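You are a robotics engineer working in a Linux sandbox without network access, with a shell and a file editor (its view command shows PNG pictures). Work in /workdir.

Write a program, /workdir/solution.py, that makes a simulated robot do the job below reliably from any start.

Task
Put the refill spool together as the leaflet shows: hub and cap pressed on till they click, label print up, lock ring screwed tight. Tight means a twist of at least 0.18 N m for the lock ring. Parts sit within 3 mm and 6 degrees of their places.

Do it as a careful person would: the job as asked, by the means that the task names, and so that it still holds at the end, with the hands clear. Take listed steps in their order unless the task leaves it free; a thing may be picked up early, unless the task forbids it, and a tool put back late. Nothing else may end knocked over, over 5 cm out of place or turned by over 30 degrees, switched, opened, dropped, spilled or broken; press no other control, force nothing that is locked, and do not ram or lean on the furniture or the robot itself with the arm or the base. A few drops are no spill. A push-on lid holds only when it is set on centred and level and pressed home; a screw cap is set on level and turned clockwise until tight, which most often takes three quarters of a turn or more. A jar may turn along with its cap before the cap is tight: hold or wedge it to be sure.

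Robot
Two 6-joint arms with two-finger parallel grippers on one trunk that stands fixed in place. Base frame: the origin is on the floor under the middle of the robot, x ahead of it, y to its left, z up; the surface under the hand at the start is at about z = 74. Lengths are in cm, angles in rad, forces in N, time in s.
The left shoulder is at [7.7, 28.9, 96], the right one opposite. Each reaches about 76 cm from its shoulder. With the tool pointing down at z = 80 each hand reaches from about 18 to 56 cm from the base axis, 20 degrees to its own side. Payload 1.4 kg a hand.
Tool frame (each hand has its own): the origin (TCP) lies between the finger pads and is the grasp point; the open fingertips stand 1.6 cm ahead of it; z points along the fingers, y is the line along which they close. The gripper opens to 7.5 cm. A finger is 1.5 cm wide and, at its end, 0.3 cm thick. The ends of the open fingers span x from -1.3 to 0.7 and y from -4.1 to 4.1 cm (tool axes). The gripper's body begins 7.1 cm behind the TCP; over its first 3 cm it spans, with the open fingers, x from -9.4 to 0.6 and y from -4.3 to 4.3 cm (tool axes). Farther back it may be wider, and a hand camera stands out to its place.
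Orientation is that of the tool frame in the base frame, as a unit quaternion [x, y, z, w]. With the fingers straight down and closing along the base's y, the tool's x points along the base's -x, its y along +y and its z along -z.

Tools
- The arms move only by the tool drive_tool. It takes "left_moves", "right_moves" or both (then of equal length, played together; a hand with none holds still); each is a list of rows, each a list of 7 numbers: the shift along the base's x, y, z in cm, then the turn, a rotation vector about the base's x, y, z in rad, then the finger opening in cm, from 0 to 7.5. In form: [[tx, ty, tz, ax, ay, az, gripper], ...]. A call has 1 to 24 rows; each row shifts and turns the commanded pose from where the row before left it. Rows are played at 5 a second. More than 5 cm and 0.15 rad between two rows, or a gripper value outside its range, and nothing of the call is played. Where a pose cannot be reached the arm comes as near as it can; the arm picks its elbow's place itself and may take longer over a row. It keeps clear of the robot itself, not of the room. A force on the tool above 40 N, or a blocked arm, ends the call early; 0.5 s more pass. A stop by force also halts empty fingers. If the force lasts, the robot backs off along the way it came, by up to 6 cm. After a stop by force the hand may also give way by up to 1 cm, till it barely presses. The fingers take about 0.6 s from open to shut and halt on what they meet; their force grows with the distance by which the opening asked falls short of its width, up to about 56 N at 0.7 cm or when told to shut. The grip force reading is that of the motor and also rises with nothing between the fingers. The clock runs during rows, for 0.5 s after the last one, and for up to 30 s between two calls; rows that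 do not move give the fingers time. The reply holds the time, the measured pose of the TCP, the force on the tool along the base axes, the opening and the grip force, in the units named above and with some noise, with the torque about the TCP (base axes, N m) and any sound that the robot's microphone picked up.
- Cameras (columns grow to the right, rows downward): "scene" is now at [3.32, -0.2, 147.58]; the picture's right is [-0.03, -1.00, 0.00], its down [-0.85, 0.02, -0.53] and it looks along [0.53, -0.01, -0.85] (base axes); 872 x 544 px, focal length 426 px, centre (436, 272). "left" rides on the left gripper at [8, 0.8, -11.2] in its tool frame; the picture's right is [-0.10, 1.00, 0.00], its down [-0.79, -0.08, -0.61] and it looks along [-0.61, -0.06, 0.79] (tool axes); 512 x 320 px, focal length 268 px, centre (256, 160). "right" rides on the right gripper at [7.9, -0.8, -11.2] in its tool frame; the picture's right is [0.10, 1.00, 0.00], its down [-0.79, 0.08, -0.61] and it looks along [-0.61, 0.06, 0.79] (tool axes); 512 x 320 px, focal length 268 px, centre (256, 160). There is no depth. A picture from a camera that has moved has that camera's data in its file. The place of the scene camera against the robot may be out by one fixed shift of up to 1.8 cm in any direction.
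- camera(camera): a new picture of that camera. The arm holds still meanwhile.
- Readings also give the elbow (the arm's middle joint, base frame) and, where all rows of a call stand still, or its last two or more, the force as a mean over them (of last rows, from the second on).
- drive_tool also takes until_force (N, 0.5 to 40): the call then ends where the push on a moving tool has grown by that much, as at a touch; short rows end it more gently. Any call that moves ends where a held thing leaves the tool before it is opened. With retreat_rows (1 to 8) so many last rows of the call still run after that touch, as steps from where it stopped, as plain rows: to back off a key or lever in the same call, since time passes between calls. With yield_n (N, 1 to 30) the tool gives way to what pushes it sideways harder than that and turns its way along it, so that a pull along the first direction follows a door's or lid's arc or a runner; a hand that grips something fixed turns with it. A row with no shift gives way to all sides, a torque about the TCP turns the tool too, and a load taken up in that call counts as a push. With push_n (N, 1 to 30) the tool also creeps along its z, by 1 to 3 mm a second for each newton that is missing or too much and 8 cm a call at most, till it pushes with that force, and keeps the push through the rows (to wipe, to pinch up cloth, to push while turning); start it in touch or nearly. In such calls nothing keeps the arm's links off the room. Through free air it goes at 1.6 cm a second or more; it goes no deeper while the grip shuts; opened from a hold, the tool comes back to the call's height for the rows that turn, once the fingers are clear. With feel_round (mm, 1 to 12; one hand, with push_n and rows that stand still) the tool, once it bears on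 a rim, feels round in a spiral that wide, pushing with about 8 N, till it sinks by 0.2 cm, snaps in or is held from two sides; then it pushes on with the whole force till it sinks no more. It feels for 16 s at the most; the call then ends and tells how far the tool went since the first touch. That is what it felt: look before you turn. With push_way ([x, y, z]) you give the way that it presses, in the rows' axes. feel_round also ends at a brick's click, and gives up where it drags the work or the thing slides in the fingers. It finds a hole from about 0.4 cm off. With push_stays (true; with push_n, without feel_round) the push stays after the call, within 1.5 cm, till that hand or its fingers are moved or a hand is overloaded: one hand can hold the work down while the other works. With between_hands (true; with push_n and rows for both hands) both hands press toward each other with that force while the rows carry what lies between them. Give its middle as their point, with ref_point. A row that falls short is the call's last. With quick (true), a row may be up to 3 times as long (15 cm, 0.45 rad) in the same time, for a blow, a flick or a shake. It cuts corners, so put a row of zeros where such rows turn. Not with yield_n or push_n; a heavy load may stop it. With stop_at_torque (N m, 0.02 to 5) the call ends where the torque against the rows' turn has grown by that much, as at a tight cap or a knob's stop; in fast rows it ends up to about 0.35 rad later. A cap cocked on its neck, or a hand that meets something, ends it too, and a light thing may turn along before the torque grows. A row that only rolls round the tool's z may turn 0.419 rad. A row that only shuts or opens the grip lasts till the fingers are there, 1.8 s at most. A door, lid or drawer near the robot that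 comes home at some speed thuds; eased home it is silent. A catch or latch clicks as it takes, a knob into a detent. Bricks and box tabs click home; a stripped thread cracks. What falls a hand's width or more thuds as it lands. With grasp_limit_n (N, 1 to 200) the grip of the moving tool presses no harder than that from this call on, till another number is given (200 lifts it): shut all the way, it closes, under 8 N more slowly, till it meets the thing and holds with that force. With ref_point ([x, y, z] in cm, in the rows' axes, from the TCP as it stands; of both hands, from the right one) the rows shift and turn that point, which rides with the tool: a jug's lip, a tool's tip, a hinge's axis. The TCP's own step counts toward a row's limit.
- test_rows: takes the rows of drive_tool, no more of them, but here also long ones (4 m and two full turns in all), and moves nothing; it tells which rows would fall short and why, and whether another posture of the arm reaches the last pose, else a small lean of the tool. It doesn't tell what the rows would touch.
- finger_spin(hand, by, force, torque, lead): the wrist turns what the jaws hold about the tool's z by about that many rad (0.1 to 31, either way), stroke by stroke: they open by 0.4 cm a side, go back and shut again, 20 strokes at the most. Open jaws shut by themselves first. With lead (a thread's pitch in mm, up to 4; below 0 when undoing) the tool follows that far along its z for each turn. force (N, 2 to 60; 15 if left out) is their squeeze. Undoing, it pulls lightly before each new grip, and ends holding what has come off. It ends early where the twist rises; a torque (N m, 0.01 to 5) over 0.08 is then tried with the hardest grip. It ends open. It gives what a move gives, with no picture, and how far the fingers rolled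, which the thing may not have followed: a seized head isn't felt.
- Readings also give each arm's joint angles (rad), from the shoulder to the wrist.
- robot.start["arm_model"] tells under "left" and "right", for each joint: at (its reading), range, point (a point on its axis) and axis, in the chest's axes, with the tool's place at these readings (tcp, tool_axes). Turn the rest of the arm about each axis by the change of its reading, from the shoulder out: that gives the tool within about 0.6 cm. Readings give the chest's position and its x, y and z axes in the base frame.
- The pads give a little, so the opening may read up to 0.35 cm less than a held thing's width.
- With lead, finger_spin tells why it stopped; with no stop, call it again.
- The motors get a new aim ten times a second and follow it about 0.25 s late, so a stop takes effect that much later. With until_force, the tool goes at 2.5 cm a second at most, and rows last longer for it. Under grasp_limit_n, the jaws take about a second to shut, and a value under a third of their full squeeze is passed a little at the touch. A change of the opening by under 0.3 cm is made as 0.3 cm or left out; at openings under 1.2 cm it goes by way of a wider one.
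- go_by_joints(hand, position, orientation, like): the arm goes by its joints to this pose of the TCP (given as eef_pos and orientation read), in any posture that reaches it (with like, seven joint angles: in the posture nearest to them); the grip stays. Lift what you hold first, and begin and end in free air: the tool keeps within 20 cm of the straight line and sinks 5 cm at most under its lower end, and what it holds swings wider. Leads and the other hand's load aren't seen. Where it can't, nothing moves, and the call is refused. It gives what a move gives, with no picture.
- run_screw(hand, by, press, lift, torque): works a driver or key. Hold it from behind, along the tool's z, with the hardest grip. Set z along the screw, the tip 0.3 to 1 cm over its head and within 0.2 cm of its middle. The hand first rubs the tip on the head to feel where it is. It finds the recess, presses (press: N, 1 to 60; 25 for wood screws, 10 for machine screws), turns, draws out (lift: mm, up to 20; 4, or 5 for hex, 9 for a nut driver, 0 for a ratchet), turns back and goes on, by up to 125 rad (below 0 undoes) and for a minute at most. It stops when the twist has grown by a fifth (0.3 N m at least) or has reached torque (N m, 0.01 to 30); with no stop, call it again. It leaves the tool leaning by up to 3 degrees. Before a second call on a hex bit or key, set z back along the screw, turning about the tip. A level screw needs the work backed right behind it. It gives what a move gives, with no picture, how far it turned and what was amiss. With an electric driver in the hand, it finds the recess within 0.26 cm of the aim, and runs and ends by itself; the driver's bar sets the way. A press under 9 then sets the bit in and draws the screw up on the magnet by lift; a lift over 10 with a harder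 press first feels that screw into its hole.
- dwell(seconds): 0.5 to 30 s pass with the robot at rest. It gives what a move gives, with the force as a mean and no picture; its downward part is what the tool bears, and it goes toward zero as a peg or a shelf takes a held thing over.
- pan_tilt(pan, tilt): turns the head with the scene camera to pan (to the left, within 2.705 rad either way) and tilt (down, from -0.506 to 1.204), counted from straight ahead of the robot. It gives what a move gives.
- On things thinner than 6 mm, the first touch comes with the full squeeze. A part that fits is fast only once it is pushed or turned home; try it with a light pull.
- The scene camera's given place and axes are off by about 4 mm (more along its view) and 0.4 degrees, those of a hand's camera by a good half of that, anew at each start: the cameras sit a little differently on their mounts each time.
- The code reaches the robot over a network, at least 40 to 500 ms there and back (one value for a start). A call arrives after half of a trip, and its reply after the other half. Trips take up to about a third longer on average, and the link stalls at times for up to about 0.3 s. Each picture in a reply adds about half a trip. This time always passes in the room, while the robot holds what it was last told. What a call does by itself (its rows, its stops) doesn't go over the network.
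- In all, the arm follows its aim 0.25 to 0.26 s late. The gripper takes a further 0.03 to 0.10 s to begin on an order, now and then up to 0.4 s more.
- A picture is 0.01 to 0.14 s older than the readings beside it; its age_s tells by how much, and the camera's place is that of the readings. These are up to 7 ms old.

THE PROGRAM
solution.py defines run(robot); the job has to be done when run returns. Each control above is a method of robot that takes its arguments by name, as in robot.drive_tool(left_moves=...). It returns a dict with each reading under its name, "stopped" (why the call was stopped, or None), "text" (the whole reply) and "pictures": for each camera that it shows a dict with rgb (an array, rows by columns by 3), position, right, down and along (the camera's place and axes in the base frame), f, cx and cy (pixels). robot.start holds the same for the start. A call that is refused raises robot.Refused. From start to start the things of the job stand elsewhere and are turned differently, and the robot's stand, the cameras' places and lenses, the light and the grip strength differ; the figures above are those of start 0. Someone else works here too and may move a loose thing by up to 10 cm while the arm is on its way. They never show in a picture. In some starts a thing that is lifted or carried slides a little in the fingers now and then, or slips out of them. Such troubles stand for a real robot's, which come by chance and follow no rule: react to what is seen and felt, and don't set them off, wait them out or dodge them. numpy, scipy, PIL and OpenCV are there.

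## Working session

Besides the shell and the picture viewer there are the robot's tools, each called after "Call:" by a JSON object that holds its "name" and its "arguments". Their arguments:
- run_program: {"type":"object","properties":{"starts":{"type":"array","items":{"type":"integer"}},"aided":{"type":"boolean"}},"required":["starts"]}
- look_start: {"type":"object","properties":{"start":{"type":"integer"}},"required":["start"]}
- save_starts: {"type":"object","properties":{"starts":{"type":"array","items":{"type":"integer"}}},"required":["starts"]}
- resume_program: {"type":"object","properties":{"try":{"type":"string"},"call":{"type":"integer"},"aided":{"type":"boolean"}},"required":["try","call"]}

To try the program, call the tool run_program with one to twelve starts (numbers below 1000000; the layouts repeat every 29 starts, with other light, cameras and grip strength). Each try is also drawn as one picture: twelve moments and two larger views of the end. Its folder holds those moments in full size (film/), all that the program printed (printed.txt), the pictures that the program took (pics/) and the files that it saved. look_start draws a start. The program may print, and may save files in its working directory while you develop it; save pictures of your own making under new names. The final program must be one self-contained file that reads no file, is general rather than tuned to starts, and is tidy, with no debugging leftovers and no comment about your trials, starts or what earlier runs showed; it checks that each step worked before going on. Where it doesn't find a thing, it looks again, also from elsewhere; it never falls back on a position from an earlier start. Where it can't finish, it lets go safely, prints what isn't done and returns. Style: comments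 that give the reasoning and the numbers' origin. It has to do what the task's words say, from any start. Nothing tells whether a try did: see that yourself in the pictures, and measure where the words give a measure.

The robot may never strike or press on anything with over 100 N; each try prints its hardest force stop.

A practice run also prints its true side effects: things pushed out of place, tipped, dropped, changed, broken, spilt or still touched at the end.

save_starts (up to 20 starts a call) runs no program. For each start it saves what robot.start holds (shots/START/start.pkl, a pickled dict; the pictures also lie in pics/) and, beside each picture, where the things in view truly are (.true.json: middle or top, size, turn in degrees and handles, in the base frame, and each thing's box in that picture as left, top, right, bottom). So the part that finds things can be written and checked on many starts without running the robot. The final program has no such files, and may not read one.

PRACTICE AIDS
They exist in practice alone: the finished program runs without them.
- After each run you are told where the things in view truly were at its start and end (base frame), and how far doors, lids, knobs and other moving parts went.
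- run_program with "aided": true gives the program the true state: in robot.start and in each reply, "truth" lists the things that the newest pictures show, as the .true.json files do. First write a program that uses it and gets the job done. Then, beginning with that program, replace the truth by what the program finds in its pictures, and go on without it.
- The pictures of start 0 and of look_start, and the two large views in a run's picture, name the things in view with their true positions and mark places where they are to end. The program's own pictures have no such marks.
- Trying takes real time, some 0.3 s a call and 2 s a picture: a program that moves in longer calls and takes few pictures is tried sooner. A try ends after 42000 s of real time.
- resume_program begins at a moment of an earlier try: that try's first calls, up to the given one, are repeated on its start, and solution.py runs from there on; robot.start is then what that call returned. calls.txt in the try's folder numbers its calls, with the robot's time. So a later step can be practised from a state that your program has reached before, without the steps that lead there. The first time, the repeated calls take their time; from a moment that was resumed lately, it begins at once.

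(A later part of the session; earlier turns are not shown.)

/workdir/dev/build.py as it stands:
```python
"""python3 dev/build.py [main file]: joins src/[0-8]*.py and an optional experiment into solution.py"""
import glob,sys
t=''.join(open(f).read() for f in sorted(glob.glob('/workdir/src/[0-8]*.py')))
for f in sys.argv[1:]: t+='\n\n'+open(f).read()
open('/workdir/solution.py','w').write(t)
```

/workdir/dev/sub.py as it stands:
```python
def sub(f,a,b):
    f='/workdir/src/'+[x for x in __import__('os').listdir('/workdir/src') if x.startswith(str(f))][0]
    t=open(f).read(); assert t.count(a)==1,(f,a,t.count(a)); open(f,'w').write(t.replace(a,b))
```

```bash
cd /workdir && cmp solution.py /tmp/solution_045.py && echo same && wc -l solution.py src/*.py && cat src/50_job.py
```

```text
same
  1989 solution.py
    10 src/00_head.py
    92 src/10_geom.py
   139 src/20_parts.py
   352 src/30_vision.py
   315 src/40_arm.py
   631 src/50_job.py
   479 src/60_steps.py
  4007 total


# ---------------------------------------------------------------------------
# The job.
# ---------------------------------------------------------------------------

STAND = 2.2         # the flange tray's stands, the highest thing of the trays
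HIGH = 88.          # the TCP of an empty hand passes over everything so high
SEEN = .45          # the least score that counts as a sighting
TILTS = -.63, .7    # leaning farther, the gripper's body or camera nears the table

# How each part is held: how far off its axis, its width there, the height of
# the fingertips over its underside, the opening beforehand, the squeeze (N),
# and whether the fingertips feel their way down to what lies under them.
Hold = namedtuple("Hold", "offset width tip opening squeeze feel")
HOLDS = {
    LOWER: Hold(0, 3.86, PLATE, 6., 200, True),
    HUB: Hold(0, 5., 1.8, 7.5, 200, False),
    REFILL: Hold(4.3, 3.75, 2.4, 5.5, 200, False),
    UPPER: Hold(4.55, 4.9, 0, 6.1, 200, True),
    LABEL: Hold(3.15, 2.1, 0, 3.3, 20, True),
    RING: Hold(0, 5.48, .8, 6.8, 200, False),
    CARTRIDGE: Hold(0, 2.9, 3.5, 5., 20, False),
    CAP: Hold(0, 3.76, 1.1, 6., 200, False)}

# The height of each part's underside in the finished spool.
SEATS = {LOWER: 0, HUB: .4, REFILL: .4, UPPER: 4.2, LABEL: 4.6, RING: 4.8, CARTRIDGE: .4, CAP: 5.4}

# To what height over its seat a part is lowered, and how far above that it may
# stop and yet be on. Refill and cartridge are let go before a finger meets the
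# hub, the ring's thread takes 0.9 cm over its seat, and the snap fits 0.2 cm.
STOPS = {HUB: (0, .6), REFILL: (2.4, .6), RING: (.75, .45), CARTRIDGE: (2.6, 1.), CAP: (.2, .45)}

PITCH = .3          # of the ring's thread: 0.9 cm in three turns
TWIST = .35         # N m; twice the 0.18 asked, as the reading has the joints' friction in it
TRIES = 8           # of each step, before the job is given up

# The table within reach is mapped in cells, at half a tray's height.
CELL = .5
MAP = np.dstack(np.broadcast_arrays(
    *np.meshgrid(np.arange(20, 74, CELL), np.arange(-62, 62, CELL)), TABLE + .6))


def grasp(part, pose, yaw, tilt, side):
    """The tool's pose that takes the part, closing square to its axis."""
    hold, R = HOLDS[part], tool_axes(yaw, tilt)
    R = swing(R[:, 1], R[:, 1] - pose.axis * (R[:, 1] @ pose.axis)) @ R
    if tumbled(pose):       # the fingertips reach past its axis
        nib = pose.raised(hold.tip).p + .7 * R[:, 2]
    else:                   # a finger's end is 1.1 cm wide, so one corner may hang lower
        nib = pose.raised(hold.tip + .55 * abs(R[:, 0] @ pose.axis)).p + side * hold.offset * R[:, 1]
    return Pose(nib - R @ NIB, R)


def table_map(view, colour):
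    """Which places of the table have the colour."""
    found = (sample(view.coloured(colour), view.project(MAP)) > .5).astype(np.uint8)
    return cv2.morphologyEx(found, cv2.MORPH_CLOSE, np.ones((3, 3)))


def level(pose):
    return Pose(pose.p, swing(pose.axis, UP) @ pose.R)


def apart(a, b):
    return float(np.linalg.norm((a.p - b.p)[:2]))


def tumbled(pose):
    return pose.axis[2] < .5


def upended(part, pose):
    return pose @ Pose(UP * part.height, turn([np.pi, 0, 0]))


def resting(part, place, R):
    """The part, turned as R, with its middle over the place and its lowest point on it."""
    pose = Pose(place - R[:, 2] * [1, 1, 0] * part.height / 2, R)
    return pose.moved(UP * (place[2] - part.extent(pose)[0]))


def postures(part):
    """How a part may lie, and by how much it may lean from that: upright,
    propped on something, on its side, upside down."""
    ways = np.pi / 2 + np.arange(12) * np.pi / 6
    found = [(0, 0), *product((.3, .65), ways[::2])]
    if part is CARTRIDGE:       # its two ends are alike
        found += product([np.pi / 2], ways[:6])
    elif part.radius < 3:
        found += [*product([np.pi / 2], ways), (np.pi, 0)]
    return [(np.eye(3), .01)] + [(turn(np.cross(UP, heading(way)) * lean), .15) for lean, way in found]


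def likelier(old, new):
    """The better sighting. To lean a part needs a prop, so that takes a clear lead."""
    def merit(seen):
        return seen.score - .06 * (.15 < abs(seen.pose.axis[2]) < .998)
    return new if merit(new) > merit(old) + .02 else old


class Job:
    def __init__(self, robot):
        self.robot, self.ear = robot, Ear()
        self.arms = [Arm(robot, side, self.ear) for side in ("left", "right")]
        self.arm = self.arms[0]         # the one at work; the other is parked
        self.where = {}                 # each part's pose as last seen
        self.fitted = []                # the parts of the spool so far
        self.strayed = set()            # parts that may lie anyhow, after a mishap
        self.unconfirmed = {}           # sightings that no hand camera has borne out
        self.held = None                # the part in the hand
        self.in_hand = Pose()           # its pose in the tool frame
        self.width = 0.                 # the opening as the fingers shut on it
        self.threaded = False           # whether the ring has been turned on the hub
        self.tried = []                 # (part, yaw) of the grasps so far
        self.table = None               # the scene camera's latest view
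        self.rims = np.zeros((0, 2))    # points along the trays' rims

    # -- Finding things ------------------------------------------------------

    def park(self, arm):
        """Off to its side, where it hides nothing from the scene camera."""
        side = np.sign(arm.base[1])
        spot = Pose([25, 50 * side, 98], tool_axes(.8 * side))
        if arm.miss(spot)[0] > 4:
            arm.travel(spot, HIGH + 5)

    def use(self, arm):
        if arm is not self.arm:
            self.park(self.arm)
            self.arm = arm

    def plausible(self, view, part, pose, on_spool=False):
        """Rules out what is easily taken for the part."""
        middle = pose.raised(part.height / 2)

        def clear_of(other, distance):
            return other not in self.where or apart(middle, self.where[other]) > distance
        # So far off, what stands clear of the table is a drawing on the leaflet.
        if middle.p[0] > 68 and part.extent(pose)[0] > TABLE + 1.5:
            return False
        if view is self.table:
            if sample(view.free, view.project(middle.p[None, None])) < .5:
                return False
            # From afar the other parts with a hole can pass for the grey hub.
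            if part is HUB:
                others = (UPPER, LABEL, RING) + (() if on_spool else (LOWER,))
                return all(clear_of(other, other.radius + 1) for other in others)
        if part in self.fitted:
            return part is not LOWER or clear_of(UPPER, 3.5)
        # Edge on, a flat part passes for a tray's rim.
        if part.radius > 3 * part.height and not view.faces(pose, 1.1):
            return False
        if part is UPPER and LOWER in self.where:
            return clear_of(LOWER, 3.5) or pose.p[2] > TABLE + 3
        # Only the lower flange is closed in the middle.
        dark = view.share(view.coloured("dark"), pose(polar(.8, np.arange(8.), PLATE))[None])[0]
        return not part.windows or (dark > .5) == (part is LOWER)

    def seek(self, view, part, centre, reach):
        """Search for a loose part as it is laid out, then as it may have fallen."""
        # Table and tray floors are 0.4 cm apart, which one search covers.
        floors = [(np.r_[centre[:2], TABLE + height], reach, False) for height in (.2, STAND)]
        floors = floors[::-1] if part in (UPPER, LABEL) else floors
        if self.fitted:
            floors.append((self.where[self.widest].raised(self.widest.height).p, 7, True))
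        best = Sighting(Pose(centre), 0.)
        for (R, lean), (place, far, on_spool) in product(postures(part), floors):
            accept = partial(self.plausible, view, part, on_spool=on_spool)
            best = likelier(best, view.search(part, resting(part, place, R), far,
                                              [1, 1, .3, lean, lean, .3], accept, lean > .1))
            if best.score > (.55 if part not in self.strayed else .8 if part.radius > 3 else .95):
                break
            self.strayed.add(part)
        # The cartridge is easier to stand up by the end that is nearer to the robot.
        if part is CARTRIDGE and tumbled(best.pose) and best.pose.axis[0] > 0:
            return Sighting(upended(part, best.pose), best.score)
        return best

    def survey(self, parts):
        """Find the spool, the trays and these parts roughly, by the scene camera."""
        for arm in self.arms:
            self.park(arm)
        picture = self.robot.camera(camera="scene")["pictures"]["scene"]
        view = self.table = View(picture, camera_pose(picture), white_balance(picture))
        view.mask_leaflet()
        # A part that has fallen on the spool may hide it; the hand cameras look again.
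        if self.fitted:
            with suppress(Setback):
                self.spot_spool(view)
        for part in sorted(parts, key=lambda part: part is HUB):
            self.where.pop(part, None)
            seen = self.seek(view, part, MAP.mean((0, 1)), (26, 60))
            log('survey', part, seen)
            # A sighting that has led nowhere once is not followed again.
            doubted = self.unconfirmed.get(part) if part in self.strayed else None
            if seen.score > SEEN and not (doubted and apart(seen.pose, doubted) < 2):
                self.where[part] = self.unconfirmed[part] = seen.pose
        trays, _ = cv2.findContours(table_map(view, "green"), cv2.RETR_EXTERNAL,
                                    cv2.CHAIN_APPROX_NONE)
        edges = np.zeros(MAP.shape[:2], np.uint8)
        cv2.polylines(edges, [np.int32(cv2.boxPoints(cv2.minAreaRect(tray)).round())
                              for tray in trays if cv2.contourArea(tray) > 600], True, 1)
        self.rims = MAP[edges > 0][:, :2]

    def hunt(self, part):
        """Search the table with the hand cameras for what the scene camera misses."""
        for arm, bearing, far in product(self.arms, (-.9, -.3, .3, .9), (22, 38)):
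            self.use(arm)
            over = np.r_[(arm.base + far * heading(bearing))[:2], HIGH + 4]
            arm.travel(Pose(over, tool_axes(bearing, .2)), HIGH)
            seen = self.seek(self.view(), part, over + 9 * heading(bearing), 15)
            log('hunt', part, seen)
            if seen.score > .65:
                self.where[part] = seen.pose
                return
        raise Setback(f"the {part.name} is nowhere to be seen")

    def view(self, part=None):
        """A hand picture, with the load and the parts near this one as what may hide."""
        view = self.arm.view()
        view.solids = [(other, pose) for other, pose in self.where.items()
                       if part and other is not self.held and apart(pose, self.where[part]) < 16]
        if self.held:
            self.check_load(view)
            view.solids.append((self.held, self.arm.tool @ self.in_hand))
        return view

    def spot(self, view, part, close=False):
        """Find a part near where it was; tells how far it has moved."""
        before, loose = self.where[part], part not in self.fitted
        # The cap is small enough to lean on a tray's rim.
        lean = .15 if loose and (part is CAP or angle(before.axis, UP) > .06) else .01
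        spread = [1, 1, .4, lean, lean, .3]
        seen = view.refine(part, before, spread) if close else Sighting(before, 0.)
        # The two arms may differ by 1.5 cm as to the height of the same thing.
        reaches = (2, 12, 30) if view is self.table else (2, 12)
        for reach, higher in product(reaches, (0,) if loose else (0, 1, -1)):
            if seen.score < .7:
                accept = partial(self.plausible, view, part) if reach > 2 else None
                seen = better(seen, view.search(part, before.moved(UP * higher), reach, spread, accept))
        # After a mishap even a fair match may be the wrong posture, unless a
        # nearer look has told that already.
        doubt = .95 if part in self.unconfirmed else .8 if close else .6
        if loose and seen.score < (doubt if part in self.strayed else .6):
            self.strayed.add(part)
            seen = likelier(seen, self.seek(view, part, before.p, 12))
            if part is RING and seen.pose.axis @ before.axis < 0:       # its two ends look alike
                seen = Sighting(upended(part, seen.pose), seen.score)
        log('spot', part, seen)
        if seen.score < SEEN:
            raise Setback(f"the {part.name} is not in sight")
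        self.unconfirmed.pop(part, None)
        if part is LOWER and seen.score > .8 and lean < .1 and view is not self.table:
            self.arm.learn_level(seen.pose.axis)
        self.where[part] = seen.pose if angle(seen.pose.axis, UP) > .06 else level(seen.pose)
        return apart(seen.pose, before)

    def calibrate(self, arm):
        """Learn how the hand is turned, from the lower flange seen from two places."""
        self.use(arm)
        expected, last = np.r_[self.where[LOWER].p[:2], TABLE], None
        for side in (-1, 1, -1, 1):
            yaw = arm.bearing(self.where[LOWER].p)
            R = tool_axes(yaw, .35)
            offset = 5 * side * R[:, 1] - 9 * heading(yaw) + UP * 12
            arm.travel(arm.in_reach(Pose(self.where[LOWER].p + offset, R)), HIGH)
            seen = arm.view().search(LOWER, self.where[LOWER], 13, [1, 1, .8, .06, .06, .3])
            log('calib', LOWER, seen)
            if seen.score < .6:
                continue
            own = arm.tool.inv @ seen.pose
            arm.learn_level(seen.pose.axis)
            self.where[LOWER] = level(arm.tool @ own)
            if last:
                q, read, before = last
                levers = arm.skew(q) @ read.R @ before.p, arm.tool.R @ own.p
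                gap = arm.read.p + levers[1] - read.p - levers[0]
                if np.linalg.norm(gap[:2]) < 1.5:       # else it was moved meanwhile
                    arm.learn_heading(q, levers[0], arm.q, levers[1], gap)
                    gap = expected - (arm.tool @ own).p
                    arm.shift = arm.shift + (gap if np.linalg.norm(gap) < 3.5 else UP * gap[2])
                    self.where[LOWER] = level(arm.tool @ own)
                    log('zeros', np.degrees(rotvec(arm.skew(arm.q))), arm.shift)
                    return
            last = arm.q, arm.read, own
        raise Setback(f"the {arm.side} hand's camera does not find the lower flange")

    @property
    def widest(self):
        """The topmost wide part of the spool."""
        return [part for part in self.fitted if part.radius > 6][-1]
< truncated lines 304-367 >
...t(np.arange(-1.2, 1.21, .2), repeat=2))) @ tool.R.T[::2]
            other = view.refine(part, view.likeliest(part, turned, slides), spread)
            seen = seen if end_on(other.pose) else better(seen, other, .05)
        log('load', part, seen, (tool.inv @ seen.pose).p - self.in_hand.p)
        if seen.score > SEEN:
            # Sightings are averaged, unless the part has slid.
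            now = tool.inv @ seen.pose
            slid = (np.linalg.norm(now.p - self.in_hand.p) > .4
                    or angle(now.axis, self.in_hand.axis) > .05)
            self.in_hand = now if slid else between(self.in_hand, now, .6)

    # -- Planning ------------------------------------------------------------

    def headroom(self, points, skip=(), margin=.8):
        """How far the points clear the tops of the parts under them."""
        room = 9.
        for part, pose in self.where.items():
            over = np.linalg.norm((points - pose.p)[:, :2], axis=1) < part.radius + margin
            if part not in skip and over.any():
                room = min(room, points[over, 2].min() - part.extent(pose)[1])
        return room

    def falls_short(self, arm):
        """An arm this far from the spool can only hand a part on."""
        return bool(self.fitted) and arm.span(self.where[LOWER]) > 50

    def nearer_arm(self, pose):
        return min(self.arms, key=lambda arm: arm.span(pose))

    def choose_grasp(self, part):
        """The arm, yaw, tilt and side that take the part most nearly upright, or None."""
        pose, hold, options = self.where[part], HOLDS[part], []
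        # The last 5 cm of the reach take a lean that brings the camera near the table.
        tilts = [*np.linspace(*TILTS, 20), *(() if tumbled(pose) else (.77, .84, .91))]
        for arm in self.arms:
            bearing = arm.bearing(pose.p)
            yaws = bearing + np.arange(-1.75, 1.8, .25)
            for yaw, side in product(yaws, (-1, 1)[:1 + (hold.offset > 0)]):
                askew = abs(heading(yaw + np.pi / 2) @ pose.axis)
                if tumbled(pose) and askew > .2:
                    continue
                upright = grasp(part, pose, yaw, 0, side)
                cost = (.04 * abs(yaw - bearing) + .002 * arm.span(pose)
                        + .015 * angle(upright.R[:, 1], arm.tool.R[:, 1])
                        + self.falls_short(arm) + askew
                        + sum(.15 for p, y in self.tried if p is part and abs(wrap(yaw - y)) < .6))
                # Fingers that reach low keep away from the trays' rims.
                tips = upright(NIB + np.outer([-.5, -.35, .35, .5], [0, hold.opening, 0]))
                if tips[0, 2] < TABLE + 1.6 and len(self.rims):
                    gap = np.linalg.norm(tips[:, None, :2] - self.rims, axis=-1).min()
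                    cost += .3 * max(2.5 - gap, 0)
                square = np.arctan2(-pose.axis @ heading(yaw), pose.axis[2])
                options += [(cost + abs(wrap(tilt - square)), arm, yaw, tilt, side)
                            for tilt in tilts]
        # What the part itself rests on, or sits in, is no obstacle.
        skip = [part] + [other for other in self.fitted if apart(pose, self.where[other]) < 1.5
                         or other.extent(self.where[other])[1] < part.extent(pose)[0] + .5]
        # A touch would lever the spool's loose parts up, so it is given a wide berth if it can be.
        loose = [other for other in self.where if other not in self.fitted]
        options.sort(key=lambda option: option[0])
        for berth, (_, arm, *way) in product((2.5, .8), options):
            tool = grasp(part, pose, *way)
            points = tool(hand_points(hold.opening))
            if (min(self.headroom(points, skip), self.headroom(points, skip + loose, berth)) > .3
                    and arm.joints_for(tool.moved(UP * 3)) is not None
                    and arm.joints_for(tool) is not None):
                return arm, *way
        return None

    def safe_height(self, goal):
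        """The lowest height of the TCP at which hand and load pass to the goal."""
        start, part = self.arm.tool, self.held
        points = hand_points(self.arm.opening)
        if part:
            rim = polar(np.array([[.5], [1]]) * part.radius, np.arange(24) * np.pi / 12, 0)
            points = np.r_[points, self.in_hand(rim.reshape(-1, 3))]
        room = 9.
        for share in np.linspace(0, 1, 15):
            tool = between(start, goal, share)
            placed = Pose(np.r_[tool.p[:2], TABLE], tool.R)(points)
            room = min(room, self.headroom(placed, [part], 2.), placed[:, 2].min() - TABLE - STAND)
        return TABLE - room + 2

    @property
    def slant(self):
        """How far the hand has to lean for its load to be upright."""
        return np.arctan2(-self.in_hand.axis[0], -self.in_hand.axis[2])

    def righted(self):
        """The load turned upright. Where the hand cannot lean so far, it is turned
        to within 0.35 rad of that, from where it settles, or else on its side."""
        slant = self.slant
        if abs(self.in_hand.axis[1]) > .5:      # held by its ends, it stays on its side
            return self.arm.tool @ self.in_hand
        if abs(slant) < TILTS[1] + .05:
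            return level(self.arm.tool @ self.in_hand)
        while abs(slant) > 1:
            slant -= np.copysign(np.pi / 2, slant)
        return Pose(R=tool_axes(0, np.clip(slant, *TILTS))) @ self.in_hand

    def choose_set_down(self, place, rise, skip=(), spin=None):
        """A pose of the load at the place to which the arm can lower it, or None."""
        arm, now, options = self.arm, self.righted(), []
        points = hand_points(arm.opening + 1)
        turns = (np.arange(-np.pi, np.pi, .15) if spin is None
                 else spin - now.spin + np.arange(6) * SECTOR)
        for a in turns:
            pose = resting(self.held, place, turn(UP * a) @ now.R)
            tool = pose @ self.in_hand.inv
            q = arm.joints_for(tool, 1.5)
            if (q is not None and arm.joints_for(tool.moved(UP * rise)) is not None
                    and self.headroom(tool(points), [self.held, *skip]) > 1):
                strain = abs(q[5]) + .5 * abs(q[5] - arm.q[5]) + abs(q[4] - np.pi / 2)
                if tumbled(pose):       # with its top toward the arm it is easiest to stand up
                    strain += 3 * pose.axis @ heading(arm.bearing(place))
                options.append((strain + 20 * self.awkward(pose), pose))
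        return min(options, key=lambda option: option[0], default=(0, None))[1]

    def awkward(self, pose):
        """Whether the load, laid down so, leaves no room for the hand to lean toward
        its top and stand it up, should it roll by 2 cm."""
        if not tumbled(pose):
            return False
        yaw = np.arctan2(-pose.axis[1], -pose.axis[0])
        tool = grasp(self.held, pose, yaw, TILTS[1], 0)
        return (abs(wrap(yaw - self.arm.bearing(pose.p))) > 1.5
                or self.arm.joints_for(tool.moved([-2, 0, 0])) is None
                or self.headroom(tool(OPEN_HAND), [self.held], 4.5) < .5)

    def free_sites(self, part):
        """Places of bare table, the best first: within the upright reach (43 cm) of
        the arms that need it, and so far from the trunk that a hand can turn and lean."""
        def distance(point):
            return np.linalg.norm((MAP - point)[..., :2], axis=-1)
        free = table_map(self.table, "wood")
        for other in sorted(self.where, key=lambda other: other is not part):
            free[distance(self.where[other].p) < other.radius + 1] = other is part
        room = cv2.distanceTransform(np.pad(free, 1), cv2.DIST_L2, 5)[1:-1, 1:-1] * CELL - part.radius
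        both = part is LOWER or self.falls_short(self.arm)
        far = np.max([distance(arm.base) for arm in self.arms if both or arm is self.arm], 0)
        merit = (np.minimum(room, 3) + .3 * np.minimum(room, 13 - part.radius)
                 - .5 * np.maximum(far - 43, 0) - np.maximum(33 - MAP[..., 0], 0)
                 - .1 * np.maximum(abs(MAP[..., 1]) - 25, 0))
        merit[room < .5] = -99
        while merit.max() > -20:
            site = np.r_[MAP.reshape(-1, 3)[merit.argmax(), :2], TABLE]
            yield site
            merit[distance(site) < 4] = -99

    # -- Taking and leaving --------------------------------------------------

    def approach(self, part):
        """Bring the open hand just over the part; tells the pose that takes it."""
        hold = HOLDS[part]
        for aside in (0, .5, -.5, 1, -1):
            before, way = self.where[part], self.choose_grasp(part)
            # Where there seems to be no way, a nearer look may show one.
            arm = self.nearer_arm(before)
            arm, yaw, tilt, side = way or (arm, arm.bearing(before.p) + aside, .35, 1)
            self.use(arm)
            sight = grasp(part, before if way else Pose(before.p), yaw, np.clip(tilt, 0, .35), side)
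            arm.travel(arm.in_reach(sight.moved(UP * 8 - 2.5 * heading(yaw))), HIGH)
            moved = self.spot(self.view(part), part)
            if not way or moved > 3 or angle(self.where[part].axis, before.axis) > .25:
                continue
            tool = grasp(part, self.where[part], yaw, tilt, side)
            if arm.joints_for(tool, 0) is None:
                continue
            # A last look from just over it, as it may have been moved meanwhile.
            over = part.extent(self.where[part])[1] - tool(NIB)[2] + .55 * abs(tool.R[2, 0]) + 1.3
            before, arm.grip = self.where[part], hold.opening
            arm.move(arm.in_reach(tool.moved(UP * (over + .7))), step=2)
            arm.settle(arm.in_reach(tool.moved(UP * over)))
            if (self.spot(self.view(part), part, close=True) < .8
                    and angle(self.where[part].axis, before.axis) < .25):
                tool = grasp(part, self.where[part], yaw, tilt, side)
                arm.line_up(tool.moved(UP * (over - .8)), .15)
                self.tried.append((part, yaw))
                log('grasp', [yaw, tilt, side])
                return tool
        if part.radius < 3 and moved < 1.5:     # the last two looks agree on its place
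            self.retrieve(part)
        raise Setback(f"the {part.name} cannot be taken where it lies")

    def retrieve(self, part):
        """A small part that lies against the spool, or crosswise at the end of the reach,
        allows no proper grasp. It is pinched anyhow, best by its ends, and set down better."""
        arm, pose = self.arm, self.where[part]
        middle = np.r_[pose.raised(part.height / 2).p[:2], TABLE + 1.6]
        ways = product(arm.bearing(middle) + np.arange(-2.1, 2.11, .15), np.linspace(0, TILTS[1], 6))
        for yaw, tilt in sorted(ways, key=lambda way: abs(heading(way[0]) @ pose.axis) + .3 * way[1]):
            R = tool_axes(yaw, tilt)
            goal = Pose(middle + .6 * R[:, 2] - R @ NIB, R)
            if (self.headroom(goal(OPEN_HAND), [part]) > .3
                    and arm.joints_for(goal.moved(UP * 3)) is not None
                    and arm.joints_for(goal) is not None):
                log('retrieve', [yaw, tilt])
                arm.grip = 7.5
                arm.travel(arm.in_reach(goal.moved(UP * 7)), HIGH)
                arm.line_up(goal.moved(UP * 5), .2)
                self.take(part, goal, anyhow=True)
                return self.put_aside()

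    def pick(self, part):
        if part not in self.where:
            self.hunt(part)
        self.take(part, self.approach(part))

    def take(self, part, goal, anyhow=False):
        """Come down to the goal, shut on the part and lift it."""
        arm, hold = self.arm, HOLDS[part]
        if arm.descend(goal, .7) > (.7 if tumbled(self.where[part]) else .35):
            raise Setback(f"the fingers were stopped above the {part.name}")
        if hold.feel:
            arm.descend(goal.moved(-UP * 1.2), .3, 3.5)
        log('state', arm.tool.p - goal.p)
        # Shut gently first, so that the part slides to the middle unjammed.
        arm.set_grip(0, grasp_limit_n=7)
        arm.set_grip(0, grasp_limit_n=hold.squeeze)
        log('shut')
        if arm.opening < 1 or abs(arm.opening - hold.width + .1) > .4 and not anyhow:
            raise Setback(f"the fingers missed the {part.name}")
        self.held, self.width, self.in_hand = part, arm.opening, arm.tool.inv @ self.where[part]
        if not anyhow:      # the fingers have pushed it to the middle between them
            self.in_hand.p[1] = np.sign(self.in_hand.p[1]) * hold.offset
        clear = arm.tool.p[2] + 2.5
        # What has slid in under the upper flange would lever that up.
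        if UPPER in self.fitted:
            off = self.where[part].p - self.where[UPPER].p
            under = UPPER.radius + part.radius + .8 - np.hypot(*off[:2])
            if under > 0 and off[2] < -1:
                arm.rise(clear - 1, .7)
                arm.move(arm.tool.moved(unit(off * [1, 1, 0]) * (under + .5)), step=.7)
        arm.rise(clear, 1.)
        self.view()

    def fetch(self, part):
        """Take a part so that it can be fitted. If it has fallen over, if only the
        far arm reaches it, if a finger would meet the neck before a flat part is over
        it, or if the camera sees the cartridge end on, it is first set down better."""
        least = -.1 if part is CARTRIDGE else -TILTS[1] - .05
        for _ in range(4):
            self.pick(part)
            deep = part in (UPPER, LABEL) and self.in_hand.inv(NIB)[2] < -.6
            if least < self.slant < TILTS[1] + .05 and not self.falls_short(self.arm) and not deep:
                return
            log('aside', self.slant, deep)
            self.put_aside()
        raise Setback(f"there is no good hold on the {part.name}")

    def release(self, wider):
        """Open the fingers by so much and lift them clear."""
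        arm, part = self.arm, self.held
        arm.ease()
        pose = arm.tool @ self.in_hand
        self.where[part] = pose if tumbled(pose) else level(pose)
        arm.set_grip(max(self.width, HOLDS[part].width) + wider)
        self.held = None
        arm.rise(arm.tool.p[2] + 3.5, 1.)
        arm.grip = 7.5

    def put_aside(self):
        """Set the load down on a free place of the table."""
        arm, part = self.arm, self.held
        poses = filter(None, (self.choose_set_down(site, 4) for site in self.free_sites(part)))
        pose = next(poses, None)
        if not pose:
            raise Setback(f"there is no free place for the {part.name}")
        if self.awkward(pose):
            pose = next((other for other in poses if not self.awkward(other)), pose)
        goal = pose @ self.in_hand.inv
        arm.travel(goal.moved(UP * 2.5), self.safe_height(goal), 2.5)
        self.view()
        arm.descend(goal.moved(-UP * 1.5))
        self.release(1.)
        self.spot(self.view(part), part, close=True)
```

```bash
cd /workdir && cat src/60_steps.py && cat dev/final.py && cat /tmp/chk.py && ls
```

```text
    # -- Putting parts on the spool ------------------------------------------

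    def over_spool(self, R, height, aside=0.):
        """The tool's pose that holds the load, turned as R, over the spool's
        axis; height is its underside's over its seat."""
        tool = Pose(self.seat(self.held) + UP * height, R) @ self.in_hand.inv
        return tool.moved(aside * np.sign(self.in_hand.p[1]) * unit(tool.R[:, 1] * [1, 1, 0]))

    def top(self):
        return max(self.where[part].p[2] + part.height for part in self.fitted)

    def take_aim(self):
        """See load and spool in one picture, so that the camera's errors cancel.
        Tells whether the spool is about where it was."""
        view = self.view()
        if self.held.radius > 4:
            self.spot_through(view)
            return True
        return self.spot_spool(view, close=True) < .5

    def bring_over(self, part, spin=None):
        """Carry the load over the spool; tells how it is turned, and the height
        over its seat at which it meets the spool's top."""
        arm = self.arm
        top = max(SEATS[p] + p.height for p in self.fitted) - SEATS[part]
        for _ in range(4):
            pose = self.choose_set_down(self.seat(part), top + 3, self.fitted, spin)
            if not pose:
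                raise Setback(f"this hold on the {part.name} does not reach the spool")
            # A wide load hides the spool, so that is seen from beside it first.
            sight = self.over_spool(pose.R, top + 3, (part.radius + 3) * (part.radius > 4))
            sight = arm.in_reach(sight)
            arm.travel(sight, self.safe_height(sight), 2.5)
            view = self.view()
            if self.spot_spool(view) > 3:
                continue
            # The label lies loose till the ring is on, so a mishap may have unseated it.
            if part is RING and view.score(LABEL, self.where[LABEL]) < SEEN:
                self.fitted.remove(LABEL)
                raise Setback("the label ring is no longer on its place")
            arm.settle(self.over_spool(pose.R, top + 1.5))
            if self.take_aim():
                return pose.R, top
        raise Setback("the spool does not stay in its place")

    def slide_on(self, part):
        """Lower the load on to the spool as far as the fingers go with it."""
        arm, (stop, slack) = self.arm, STOPS[part]
        R, top = self.bring_over(part)
        if part is RING:
            # The thread draws the ring straight as it takes; against a hard
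            # grip that jerk would pop the hub off.
            arm.set_grip(0, grasp_limit_n=8)
        # The refill passes the neck freely and is aimed over the hub's shoulder.
        hover = top + (-1.2 if part is REFILL else .5)
        # The chamfers catch about 2.5 mm. After a miss it looks again, and
        # then tries round about, in case the camera errs.
        for aside in np.array([(0, 0, 0), (0, 0, 0), (.2, 0, 0), (-.1, .17, 0), (-.1, -.17, 0)]):
            arm.line_up(self.over_spool(R, top + .7), .15, self.in_hand.p)
            arm.descend(self.over_spool(R, hover + .2), point=self.in_hand.p)
            self.take_aim()
            arm.line_up(self.over_spool(R, hover).moved(aside), .08, self.in_hand.p)
            log('aim', part)
            left = arm.descend(self.over_spool(R, stop).moved(aside), point=self.in_hand.p)
            log('state', left)
            if left < slack:
                return
            arm.ease()
            arm.rise(self.over_spool(R, hover + 1).p[2], 1.)
        raise Setback(f"the {part.name} does not slide on")

    def hook(self, part):
        """A finger is in the hole of a flat part, so it cannot be threaded on
        level: its far side is dipped over the hub's neck, then it is let go."""
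        arm = self.arm
        R, top = self.bring_over(part, self.where[LOWER].spin if part is UPPER else None)
        away = np.sign(self.in_hand.p[1]) * unit(self.over_spool(R, 0).R[:, 1] * [1, 1, 0])
        lean = .16
        R = turn(np.cross(UP, away) * lean) @ R
        low = top + .15 - 2.1 * lean        # the hole's near edge stays over the neck
        arm.settle(self.over_spool(R, low + 1.4, .2))
        self.take_aim()
        point = self.in_hand.p
        arm.line_up(self.over_spool(R, low + .6, .2), point=point)
        log('aim', part)
        left = arm.descend(self.over_spool(R, low, .2), .4, 3, point)
        log('state', left)
        # Drawn back till the hole's far edge lies against the neck.
        for _ in range(3):
            if (self.over_spool(R, low, -.2)(point) - arm.tool(point)) @ away < -.1:
                arm.nudge(self.over_spool(R, low, -.2), 0, point)
        self.release(.6)

    def press(self):
        """Push harder and harder till the snap fit is heard to take."""
        arm = self.arm
        for force in (10, 20, 30):
            if self.ear.owed:
                arm.push(force)
                log('press')
        # The last newtons under the arm's own stop at 40 N.
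        for _ in range(4):
            if self.ear.owed and arm.force[2] < 35 and not arm.reply["stopped"]:
                arm.drive([np.r_[-UP * .2, 0, 0, 0]] * 3 + [np.zeros(6)] * 3)
                log('press')
        arm.ease()

    def put_on(self, part):
        if part in (UPPER, LABEL):
            return self.hook(part)
        self.slide_on(part)
        if part is HUB:
            self.press()
        elif part is RING:
            self.arm.push(6)
            log('state')
        # Opened wide inside the refill or the ring, the fingers would lift it.
        self.release(.4 if part in (REFILL, CARTRIDGE) else 1.5)

    def sits(self, view, part, place):
        """Whether the picture shows the part at that place on the spool."""
        if part in (CARTRIDGE, CAP):
            # Their edges are not told from those around them. They only have to
            # fill the hub's mouth, as the fingertips have the last word.
            top = place(polar(.8, np.arange(12) * np.pi / 6, part.height))
            log('cover', view.share(view.coloured(part.colour), top[None])[0])
            return view.share(view.coloured(part.colour), top[None])[0] > .7
        seen = view.refine(part, place, [.4, .4, .4, .08, .08, .1])
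        log('inspect', part, seen, seen.pose.p - place.p)
        # The task's 3 mm and 6 degrees; one camera tells a height less well.
        return (seen.score > .6 and apart(seen.pose, place) < .3
                and abs(seen.pose.p[2] - place.p[2]) < .4 and angle(seen.pose.axis, UP) < .1
                and (part not in (REFILL, UPPER) or view.score(HUB, self.where[HUB]) > SEEN)
                and (part is not LABEL or view.shows_print(seen.pose)))

    def look_down(self):
        """A picture of the spool from 13 cm over its foot."""
        arm, foot = self.arm, self.where[LOWER].p
        R = tool_axes(arm.bearing(foot))
        arm.grip = 7.5
        arm.travel(arm.in_reach(Pose(foot + UP * 13 + 2 * R[:, 0], R)), foot[2] + 11)
        return self.view()

    def inspect(self, part):
        """Look at the spool from above. If the part sits on it, it counts as fitted."""
        view, before = self.look_down(), (list(self.fitted), dict(self.where))
        gaps = (.9, 0) if part is RING else (0,)        # it is not screwed down yet
        self.where[part] = Pose(self.seat(part) + UP * gaps[0]).spun(self.where[part].spin)
        self.fitted.append(part)
        try:
            self.spot_spool(view)
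            seated = any(self.sits(view, part, Pose(self.seat(part) + UP * gap, self.where[part].R))
                         for gap in gaps)
            seated = seated and (part is not CARTRIDGE or self.tamp() and self.ring_is_bare())
        except Setback:
            seated = False
        if seated:
            self.unconfirmed.pop(part, None)
        else:
            self.fitted, self.where = before
        return seated

    def tamp(self):
        """The cartridge may hang askew in the bore, so shut fingertips follow it
        down. Tells whether they get as far as its top should be."""
        arm = self.arm
        R = tool_axes(arm.bearing(self.seat(CARTRIDGE)))
        goal = Pose(self.seat(CARTRIDGE) + UP * CARTRIDGE.height - R @ NIB, R)
        arm.set_grip(0, grasp_limit_n=20)
        arm.line_up(goal.moved(UP * 5), .2)
        left = arm.descend(goal, .8)
        log('state', left)
        # A straight push only wedges it harder; stirring its top rights it.
        stir = np.diff(polar(np.r_[0, [.8] * 11, 0], np.arange(13) * .6, 0), axis=0)
        for force in (12, 20, 28, 28):
            if .4 < left < 3.3:     # higher up it is not in the bore, but lies on the ring
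                arm.push(force, np.c_[stir, 0 * stir])
                left = (arm.tool(NIB) - goal(NIB))[2]
                log('state', left)
        arm.ease()
        arm.rise(goal.p[2] + 6, 1.5)
        arm.grip = 7.5
        return left <= .4

    def ring_is_bare(self):
        """The fingertips may slip past a cartridge that lies across the hub's
        mouth, but that one covers a good part of the ring's top."""
        view = self.look_down()
        self.spot_spool(view)
        top = self.where[RING](polar(2.4, np.arange(24) * np.pi / 12, RING.height))
        log('bare', view.share(view.coloured(CARTRIDGE.colour), top[None])[0])
        return (view.share(view.coloured(CARTRIDGE.colour), top[None])[0] < .08
                and self.sits(view, CARTRIDGE, self.where[CARTRIDGE]))

    def take_off(self, part):
        """Take a part by its place in the spool and set it down on the table. A hub
        or cap that sat cocked, and would have jammed under a push, rights itself there."""
        arm = self.arm

        def goal(height):
            return grasp(part, Pose(self.seat(part) + UP * height), arm.bearing(self.seat(part)), 0, 0)
        arm.travel(arm.in_reach(goal(part.height + 2)), goal(part.height + 2).p[2])
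        self.spot_spool(self.view())
        arm.line_up(goal(part.height), .15)
        self.where[part] = Pose(self.seat(part))
        self.fitted.remove(part)
        self.take(part, goal(0), anyhow=True)
        self.put_aside()

    def press_home(self, yaw):
        """Press with the fingertips on the top of the hub, ring or cap."""
        arm = self.arm
        part, opening = next((part, opening) for part, opening in ((CAP, 0), (RING, 4.4), (HUB, 3.2))
                             if part in self.fitted)
        R = tool_axes(yaw)

        def goal(height):
            return Pose(self.where[part].raised(part.height + height).p - R @ NIB, R)
        arm.travel(arm.in_reach(goal(4)), goal(4).p[2])
        self.spot_spool(self.view())
        arm.set_grip(opening, grasp_limit_n=200)
        arm.move(goal(1.5), step=2)
        arm.line_up(goal(.6))
        arm.descend(goal(-.7))
        self.press()
        arm.rise(goal(3).p[2], 1.)
        arm.grip = 7.5

    # -- The lock ring -------------------------------------------------------

    def see_ring(self, yaw):
        """Come down over the ring on the hub; tells how far it is over its seat."""
        arm = self.arm
        if self.ear.owed:      # a hub that has popped would turn with the ring
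            self.press_home(yaw)
        for _ in range(3):
            goal = grasp(RING, self.where[RING], yaw, 0, 0).moved(UP * 2.5)
            arm.grip = 7.5
            arm.travel(goal, self.safe_height(goal) if apart(arm.tool, goal) > 3 else goal.p[2])
            arm.settle(goal.moved(-UP * .6))
            view = self.view()
            if self.spot_spool(view, close=True) < 1.5:
                break
        seat = self.seat(RING)
        seen = max((view.refine(RING, Pose(seat + UP * gap), [.15, .15, .3, .02, .02, .1])
                    for gap in (0, .45, .9)), key=lambda seen: seen.score)
        log('ring', RING, seen, seen.pose.p - seat)
        if seen.score < .6:
            raise Setback("the lock ring is not in sight on the hub")
        gap = np.clip(seen.pose.p[2] - seat[2], 0, 1)
        self.where[RING] = Pose(np.r_[seen.pose.p[:2], seat[2] + gap])
        return gap

    def turn_ring(self, yaw, by, firmly=False):
        """One stroke clockwise; tells whether the twist ended it."""
        arm = self.arm
        goal = grasp(RING, self.where[RING], yaw, 0, 0)
        arm.line_up(goal.moved(UP), .15)
        if arm.descend(goal, .6) > .35:
            raise Setback("the fingers were stopped above the lock ring")
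        # A light grip cannot pry the hub off.
        arm.set_grip(0, grasp_limit_n=12)
        if abs(arm.opening - HOLDS[RING].width) > .4:
            raise Setback("the fingers missed the lock ring")
        self.threaded = True
        if firmly:
            arm.set_grip(0, grasp_limit_n=200)
            arm.push(8, np.zeros((4, 6)))
            stopped = arm.push(8, arm.roll(by, .08), stop_at_torque=TWIST)
        else:
            stopped = arm.push(8, arm.roll(by, .13), stop_at_torque=.1)
        log('state', by)
        arm.ease()
        arm.set_grip(7.5)
        arm.rise(arm.tool.p[2] + 2.5, 1.)
        return "torque" in str(stopped)

    def ring_stroke(self):
        """The hand's yaws at the start and at the end of its longest stroke."""
        arm, ring = self.arm, self.where[RING]
        yaws = [yaw for yaw in arm.bearing(ring.p) + np.arange(-2.1, 2.11, .1)
                if arm.joints_for(grasp(RING, ring, yaw, 0, 0).moved(UP * 2.5)) is not None]
        if len(yaws) < 8:
            raise Setback("the spool is too far off to turn its ring")
        return yaws[-2], yaws[1]

    def right_ring(self):
        """Upside down, as it may land after a fall, the ring slips past the thread's
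        start. Then it is taken off, turned over and put on again."""
        for _ in range(3):
            self.take_up_spool()
            if self.threaded or self.see_ring(self.ring_stroke()[0]) > .35:
                return
            self.take_off(RING)
            self.where[RING] = upended(RING, self.where[RING])
            self.mount(RING)
        raise Setback("the lock ring does not take the thread")

    def run_ring_down(self):
        """Long strokes of one hand, for as long as they get the ring down."""
        gaps = [9, 9]
        for _ in range(12):
            start, end = self.ring_stroke()
            gaps.append(self.see_ring(start))
            if gaps[-1] < .06 or gaps[-1] > gaps[-3] - .1:
                break
            # No farther than to its seat, past which the spool would wander.
            by = min(start - end, 2 * np.pi * gaps[-1] / PITCH)
            stopped = self.turn_ring(start, by)
            if gaps[-1] < .3 and (stopped or by < start - end):
                break

    def ledge(self, arm, yaw):
        """The pose in which shut fingers, leaning in from the arm's side, rest
        on the lower flange where it stands out from under the refill."""
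        out = heading(yaw + np.copysign(np.pi / 2, arm.base[1]))
        R = turn(np.cross(UP, out) * .7) @ tool_axes(yaw)
        return Pose(self.where[LOWER].p + out * 6.35 + UP * (PLATE + .12) - R @ NIB, R)

    def hold_down(self, arm):
        """Pin the spool to the table; tells the hand's yaw."""
        for yaw in (0, .3, -.3, .6, -.6):
            pose = self.ledge(arm, yaw)
            if (self.headroom(pose(hand_points(2)), self.fitted, 2.) > 1
                    and arm.joints_for(pose) is not None
                    and arm.joints_for(pose.raised(-8).moved(UP * 2), 0) is not None):
                break
        else:
            raise Setback("there is no room to hold the spool")
        self.use(arm)
        arm.grip = 7.5
        arm.travel(self.ledge(arm, yaw).raised(-8).moved(UP * 2), HIGH)
        self.spot_spool(self.view())
        arm.set_grip(0, grasp_limit_n=20)
        arm.settle(self.ledge(arm, yaw).raised(-3).moved(UP * .7))
        self.spot_spool(self.view(), close=True)
        pose = self.ledge(arm, yaw)
        arm.settle(pose.moved(UP * 1.3))
        arm.line_up(pose.moved(UP * .6))
        arm.descend(pose.moved(-UP * .6), .4, 3)
        log('state', arm.tool.p - pose.p)
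        # The soft wrist gives inward under the load, so the push aims outward.
        arm.push(15, way=-UP - .45 * pose.axis * [1, 1, 0], push_stays=True)
        log('state', arm.tool.p - pose.p)
        return yaw

    def tighten(self):
        """The spool slips on the table at about the twist that is asked for,
        so the other hand holds it for the last part of a turn."""
        arm = self.arm
        other = self.arms[arm is self.arms[0]]
        try:
            yaw = self.hold_down(other) + .3
            self.arm = arm
            for _ in range(12):
                down = self.see_ring(yaw) < .25
                if self.turn_ring(yaw, .64, down) and down and not self.ear.owed:
                    return
            raise Setback("the lock ring does not get tight")
        finally:
            self.arm = arm
            if other.tool.p[2] < HIGH:
                other.drive(np.zeros((1, 6)))
                other.ease()
                other.move(other.tool.raised(-7).moved(UP), step=1.5)
                other.grip = 7.5
            self.park(other)

    # -- The leaflet's steps -------------------------------------------------

    def prepare(self):
        self.survey(PARTS)
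        if LOWER not in self.where:
            self.hunt(LOWER)
        for arm in self.arms[::-1]:
            self.calibrate(arm)

    def mount(self, part):
        self.fetch(part)
        self.put_on(part)
        if not self.inspect(part):
            raise Setback(f"the {part.name} has not come to sit on its place")

    def fit(self, part):
        """One step of the leaflet, taken up at whatever stage it was left."""
        if part is LOWER:
            # The spool is built where both hands reach it upright.
            self.pick(LOWER)
            self.put_aside()
            self.fitted = [LOWER]
            return
        if part is RING and LABEL not in self.fitted:
            self.strayed.add(LABEL)
            self.survey([LABEL])
            self.fit(LABEL)
        # After a mishap the part may have fallen into its place.
        if (part not in self.fitted and part in self.where
                and apart(self.where[part], self.where[LOWER]) < 3):
            self.take_up_spool()
            if self.inspect(part) and part is CAP:
                self.take_off(part)
        if part not in self.fitted:
            self.mount(part)
        if part is RING:
            self.right_ring()
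            self.run_ring_down()
            self.tighten()
        if self.ear.owed:
            self.take_up_spool()
            self.press_home(self.arm.bearing(self.seat(part)))
        if self.ear.owed:
            if part in (HUB, CAP):
                self.take_off(part)
            raise Setback(f"the {'cap' if part is CAP else 'hub'} does not click")

    def take_up_spool(self):
        """Work on the spool needs an upright hand, and room to turn it."""
        if self.arm.span(self.where[LOWER]) > 42:
            self.use(self.nearer_arm(self.where[LOWER]))

    def free_hand(self):
        """Put down what the hand still holds, and lift it clear."""
        arm = self.arm
        arm.drive(np.zeros((3, 6)))
        arm.ease()
        if self.held and not self.slipped:
            arm.rise(self.safe_height(arm.tool), 1.)
            self.put_aside()
        self.held = None
        arm.set_grip(arm.opening + 1)
        arm.rise(HIGH)
        arm.grip = 7.5

    def persist(self, step, *parts):
        """Take a step; after a setback, look the table over and try again."""
        for tries_left in range(TRIES - 1, -1, -1):
            try:
                if tries_left < TRIES - 1:
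                    self.free_hand()
                    loose = [part for part in parts if part not in self.fitted]
                    self.strayed.update(loose)
                    self.survey(loose)
                return step(*parts)
            except (Setback, self.robot.Refused) as setback:
                log('SETBACK', setback)
                if not tries_left:
                    raise Setback(setback) from None
                print(f"Trying again: {setback}.")

    def withdraw(self):
        """End with both hands empty and clear of the work."""
        for move in (self.free_hand, self.let_go, *(partial(self.park, arm) for arm in self.arms)):
            try:
                move()
            except (Setback, self.robot.Refused) as setback:
                print(f"While withdrawing: {setback}.")

    def let_go(self):
        """The last resort for a load with no free place: down where it is."""
        if self.held:
            self.arm.descend(Pose(np.r_[self.arm.tool.p[:2], TABLE], self.arm.tool.R), 1.)
            self.release(1.)


def run(robot):
    job, done = Job(robot), []
    try:
        job.persist(job.prepare)
        for part in PARTS:
            job.ear.owed += part in (HUB, CAP)
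            job.persist(job.fit, part)
            done.append(part)
        print("The spool is put together.")
    except Setback as setback:
        left = ", ".join(part.name for part in PARTS if part not in done)
        print(f"Not done: {left}; {setback}.")
    finally:
        job.withdraw()
"""python3 dev/final.py: the hand-in program, src without its log lines"""
import glob,re
t=''.join(open(f).read() for f in sorted(glob.glob('/workdir/src/[0-8]*.py')))
t=re.sub(r'(?m)^ *log\(.*\n','',t); assert 'log(' not in t
open('/workdir/solution.py','w').write(t); compile(t,'s','exec')
exec(open('/workdir/dev/lib.py').read())
run=sys.argv[1]; ims=[]
for d in sorted(glob.glob(f'/workdir/runs/{run}*')):
    pics=sorted(glob.glob(d+'/pics/*.png'),key=lambda s:int(os.path.basename(s).split('_')[0]))
    pics=[p for p in pics if 'scene' not in p][-40:]
    def load(p): return np.array(Image.open(p).convert('RGB'))
    # last picture with yellow and blue but no red in it, and the very last one
    pick=None
    for p in pics:
        h=cv2.cvtColor(load(p).astype(np.float32),cv2.COLOR_RGB2HSV)
        y,b,r=(colour_mask(h,c) for c in ('yellow','blue','red'))
        if b.sum()>600:
            cy,cx=np.argwhere(b>0).mean(0).astype(int)
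            w=np.s_[max(cy-25,0):cy+25,max(cx-25,0):cx+25]
            if y[w].sum()>300 and r[w].sum()<30: pick=p
    for p in (pick,pics[-1]):
        im=load(p); h=cv2.cvtColor(im.astype(np.float32),cv2.COLOR_RGB2HSV); b=colour_mask(h,'blue')
        cy,cx=np.median(np.argwhere(b>0),0)
        t=cv2.resize(cv2.getRectSubPix(im,(170,170),(float(cx),float(cy))),(255,255),interpolation=cv2.INTER_CUBIC)
        cv2.putText(t,d[-3:]+' '+os.path.basename(p)[:3],(2,14),0,.5,(255,0,255)); ims.append(t)
tile(ims,6)
__pycache__
dev
pics
runs
shots
solution.py
src
start0
```

```bash
cd /workdir && python3 /tmp/chk.py 046 && cat dev/build.py dev/e8.py dev/sub.py && ls runs | tail -40 && sed -n 300,370p src/50_job.py
```

```text
Traceback (most recent call last):
AttributeError: 'NoneType' object has no attribute 'seek'

During handling of the above exception, another exception occurred:

Traceback (most recent call last):
  File "/tmp/chk.py", line 17, in <module>
    im=load(p); h=cv2.cvtColor(im.astype(np.float32),cv2.COLOR_RGB2HSV); b=colour_mask(h,'blue')
  File "/tmp/chk.py", line 6, in load
    def load(p): return np.array(Image.open(p).convert('RGB'))
                                 ~~~~~~~~~~^^^
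AttributeError: 'NoneType' object has no attribute 'read'
```

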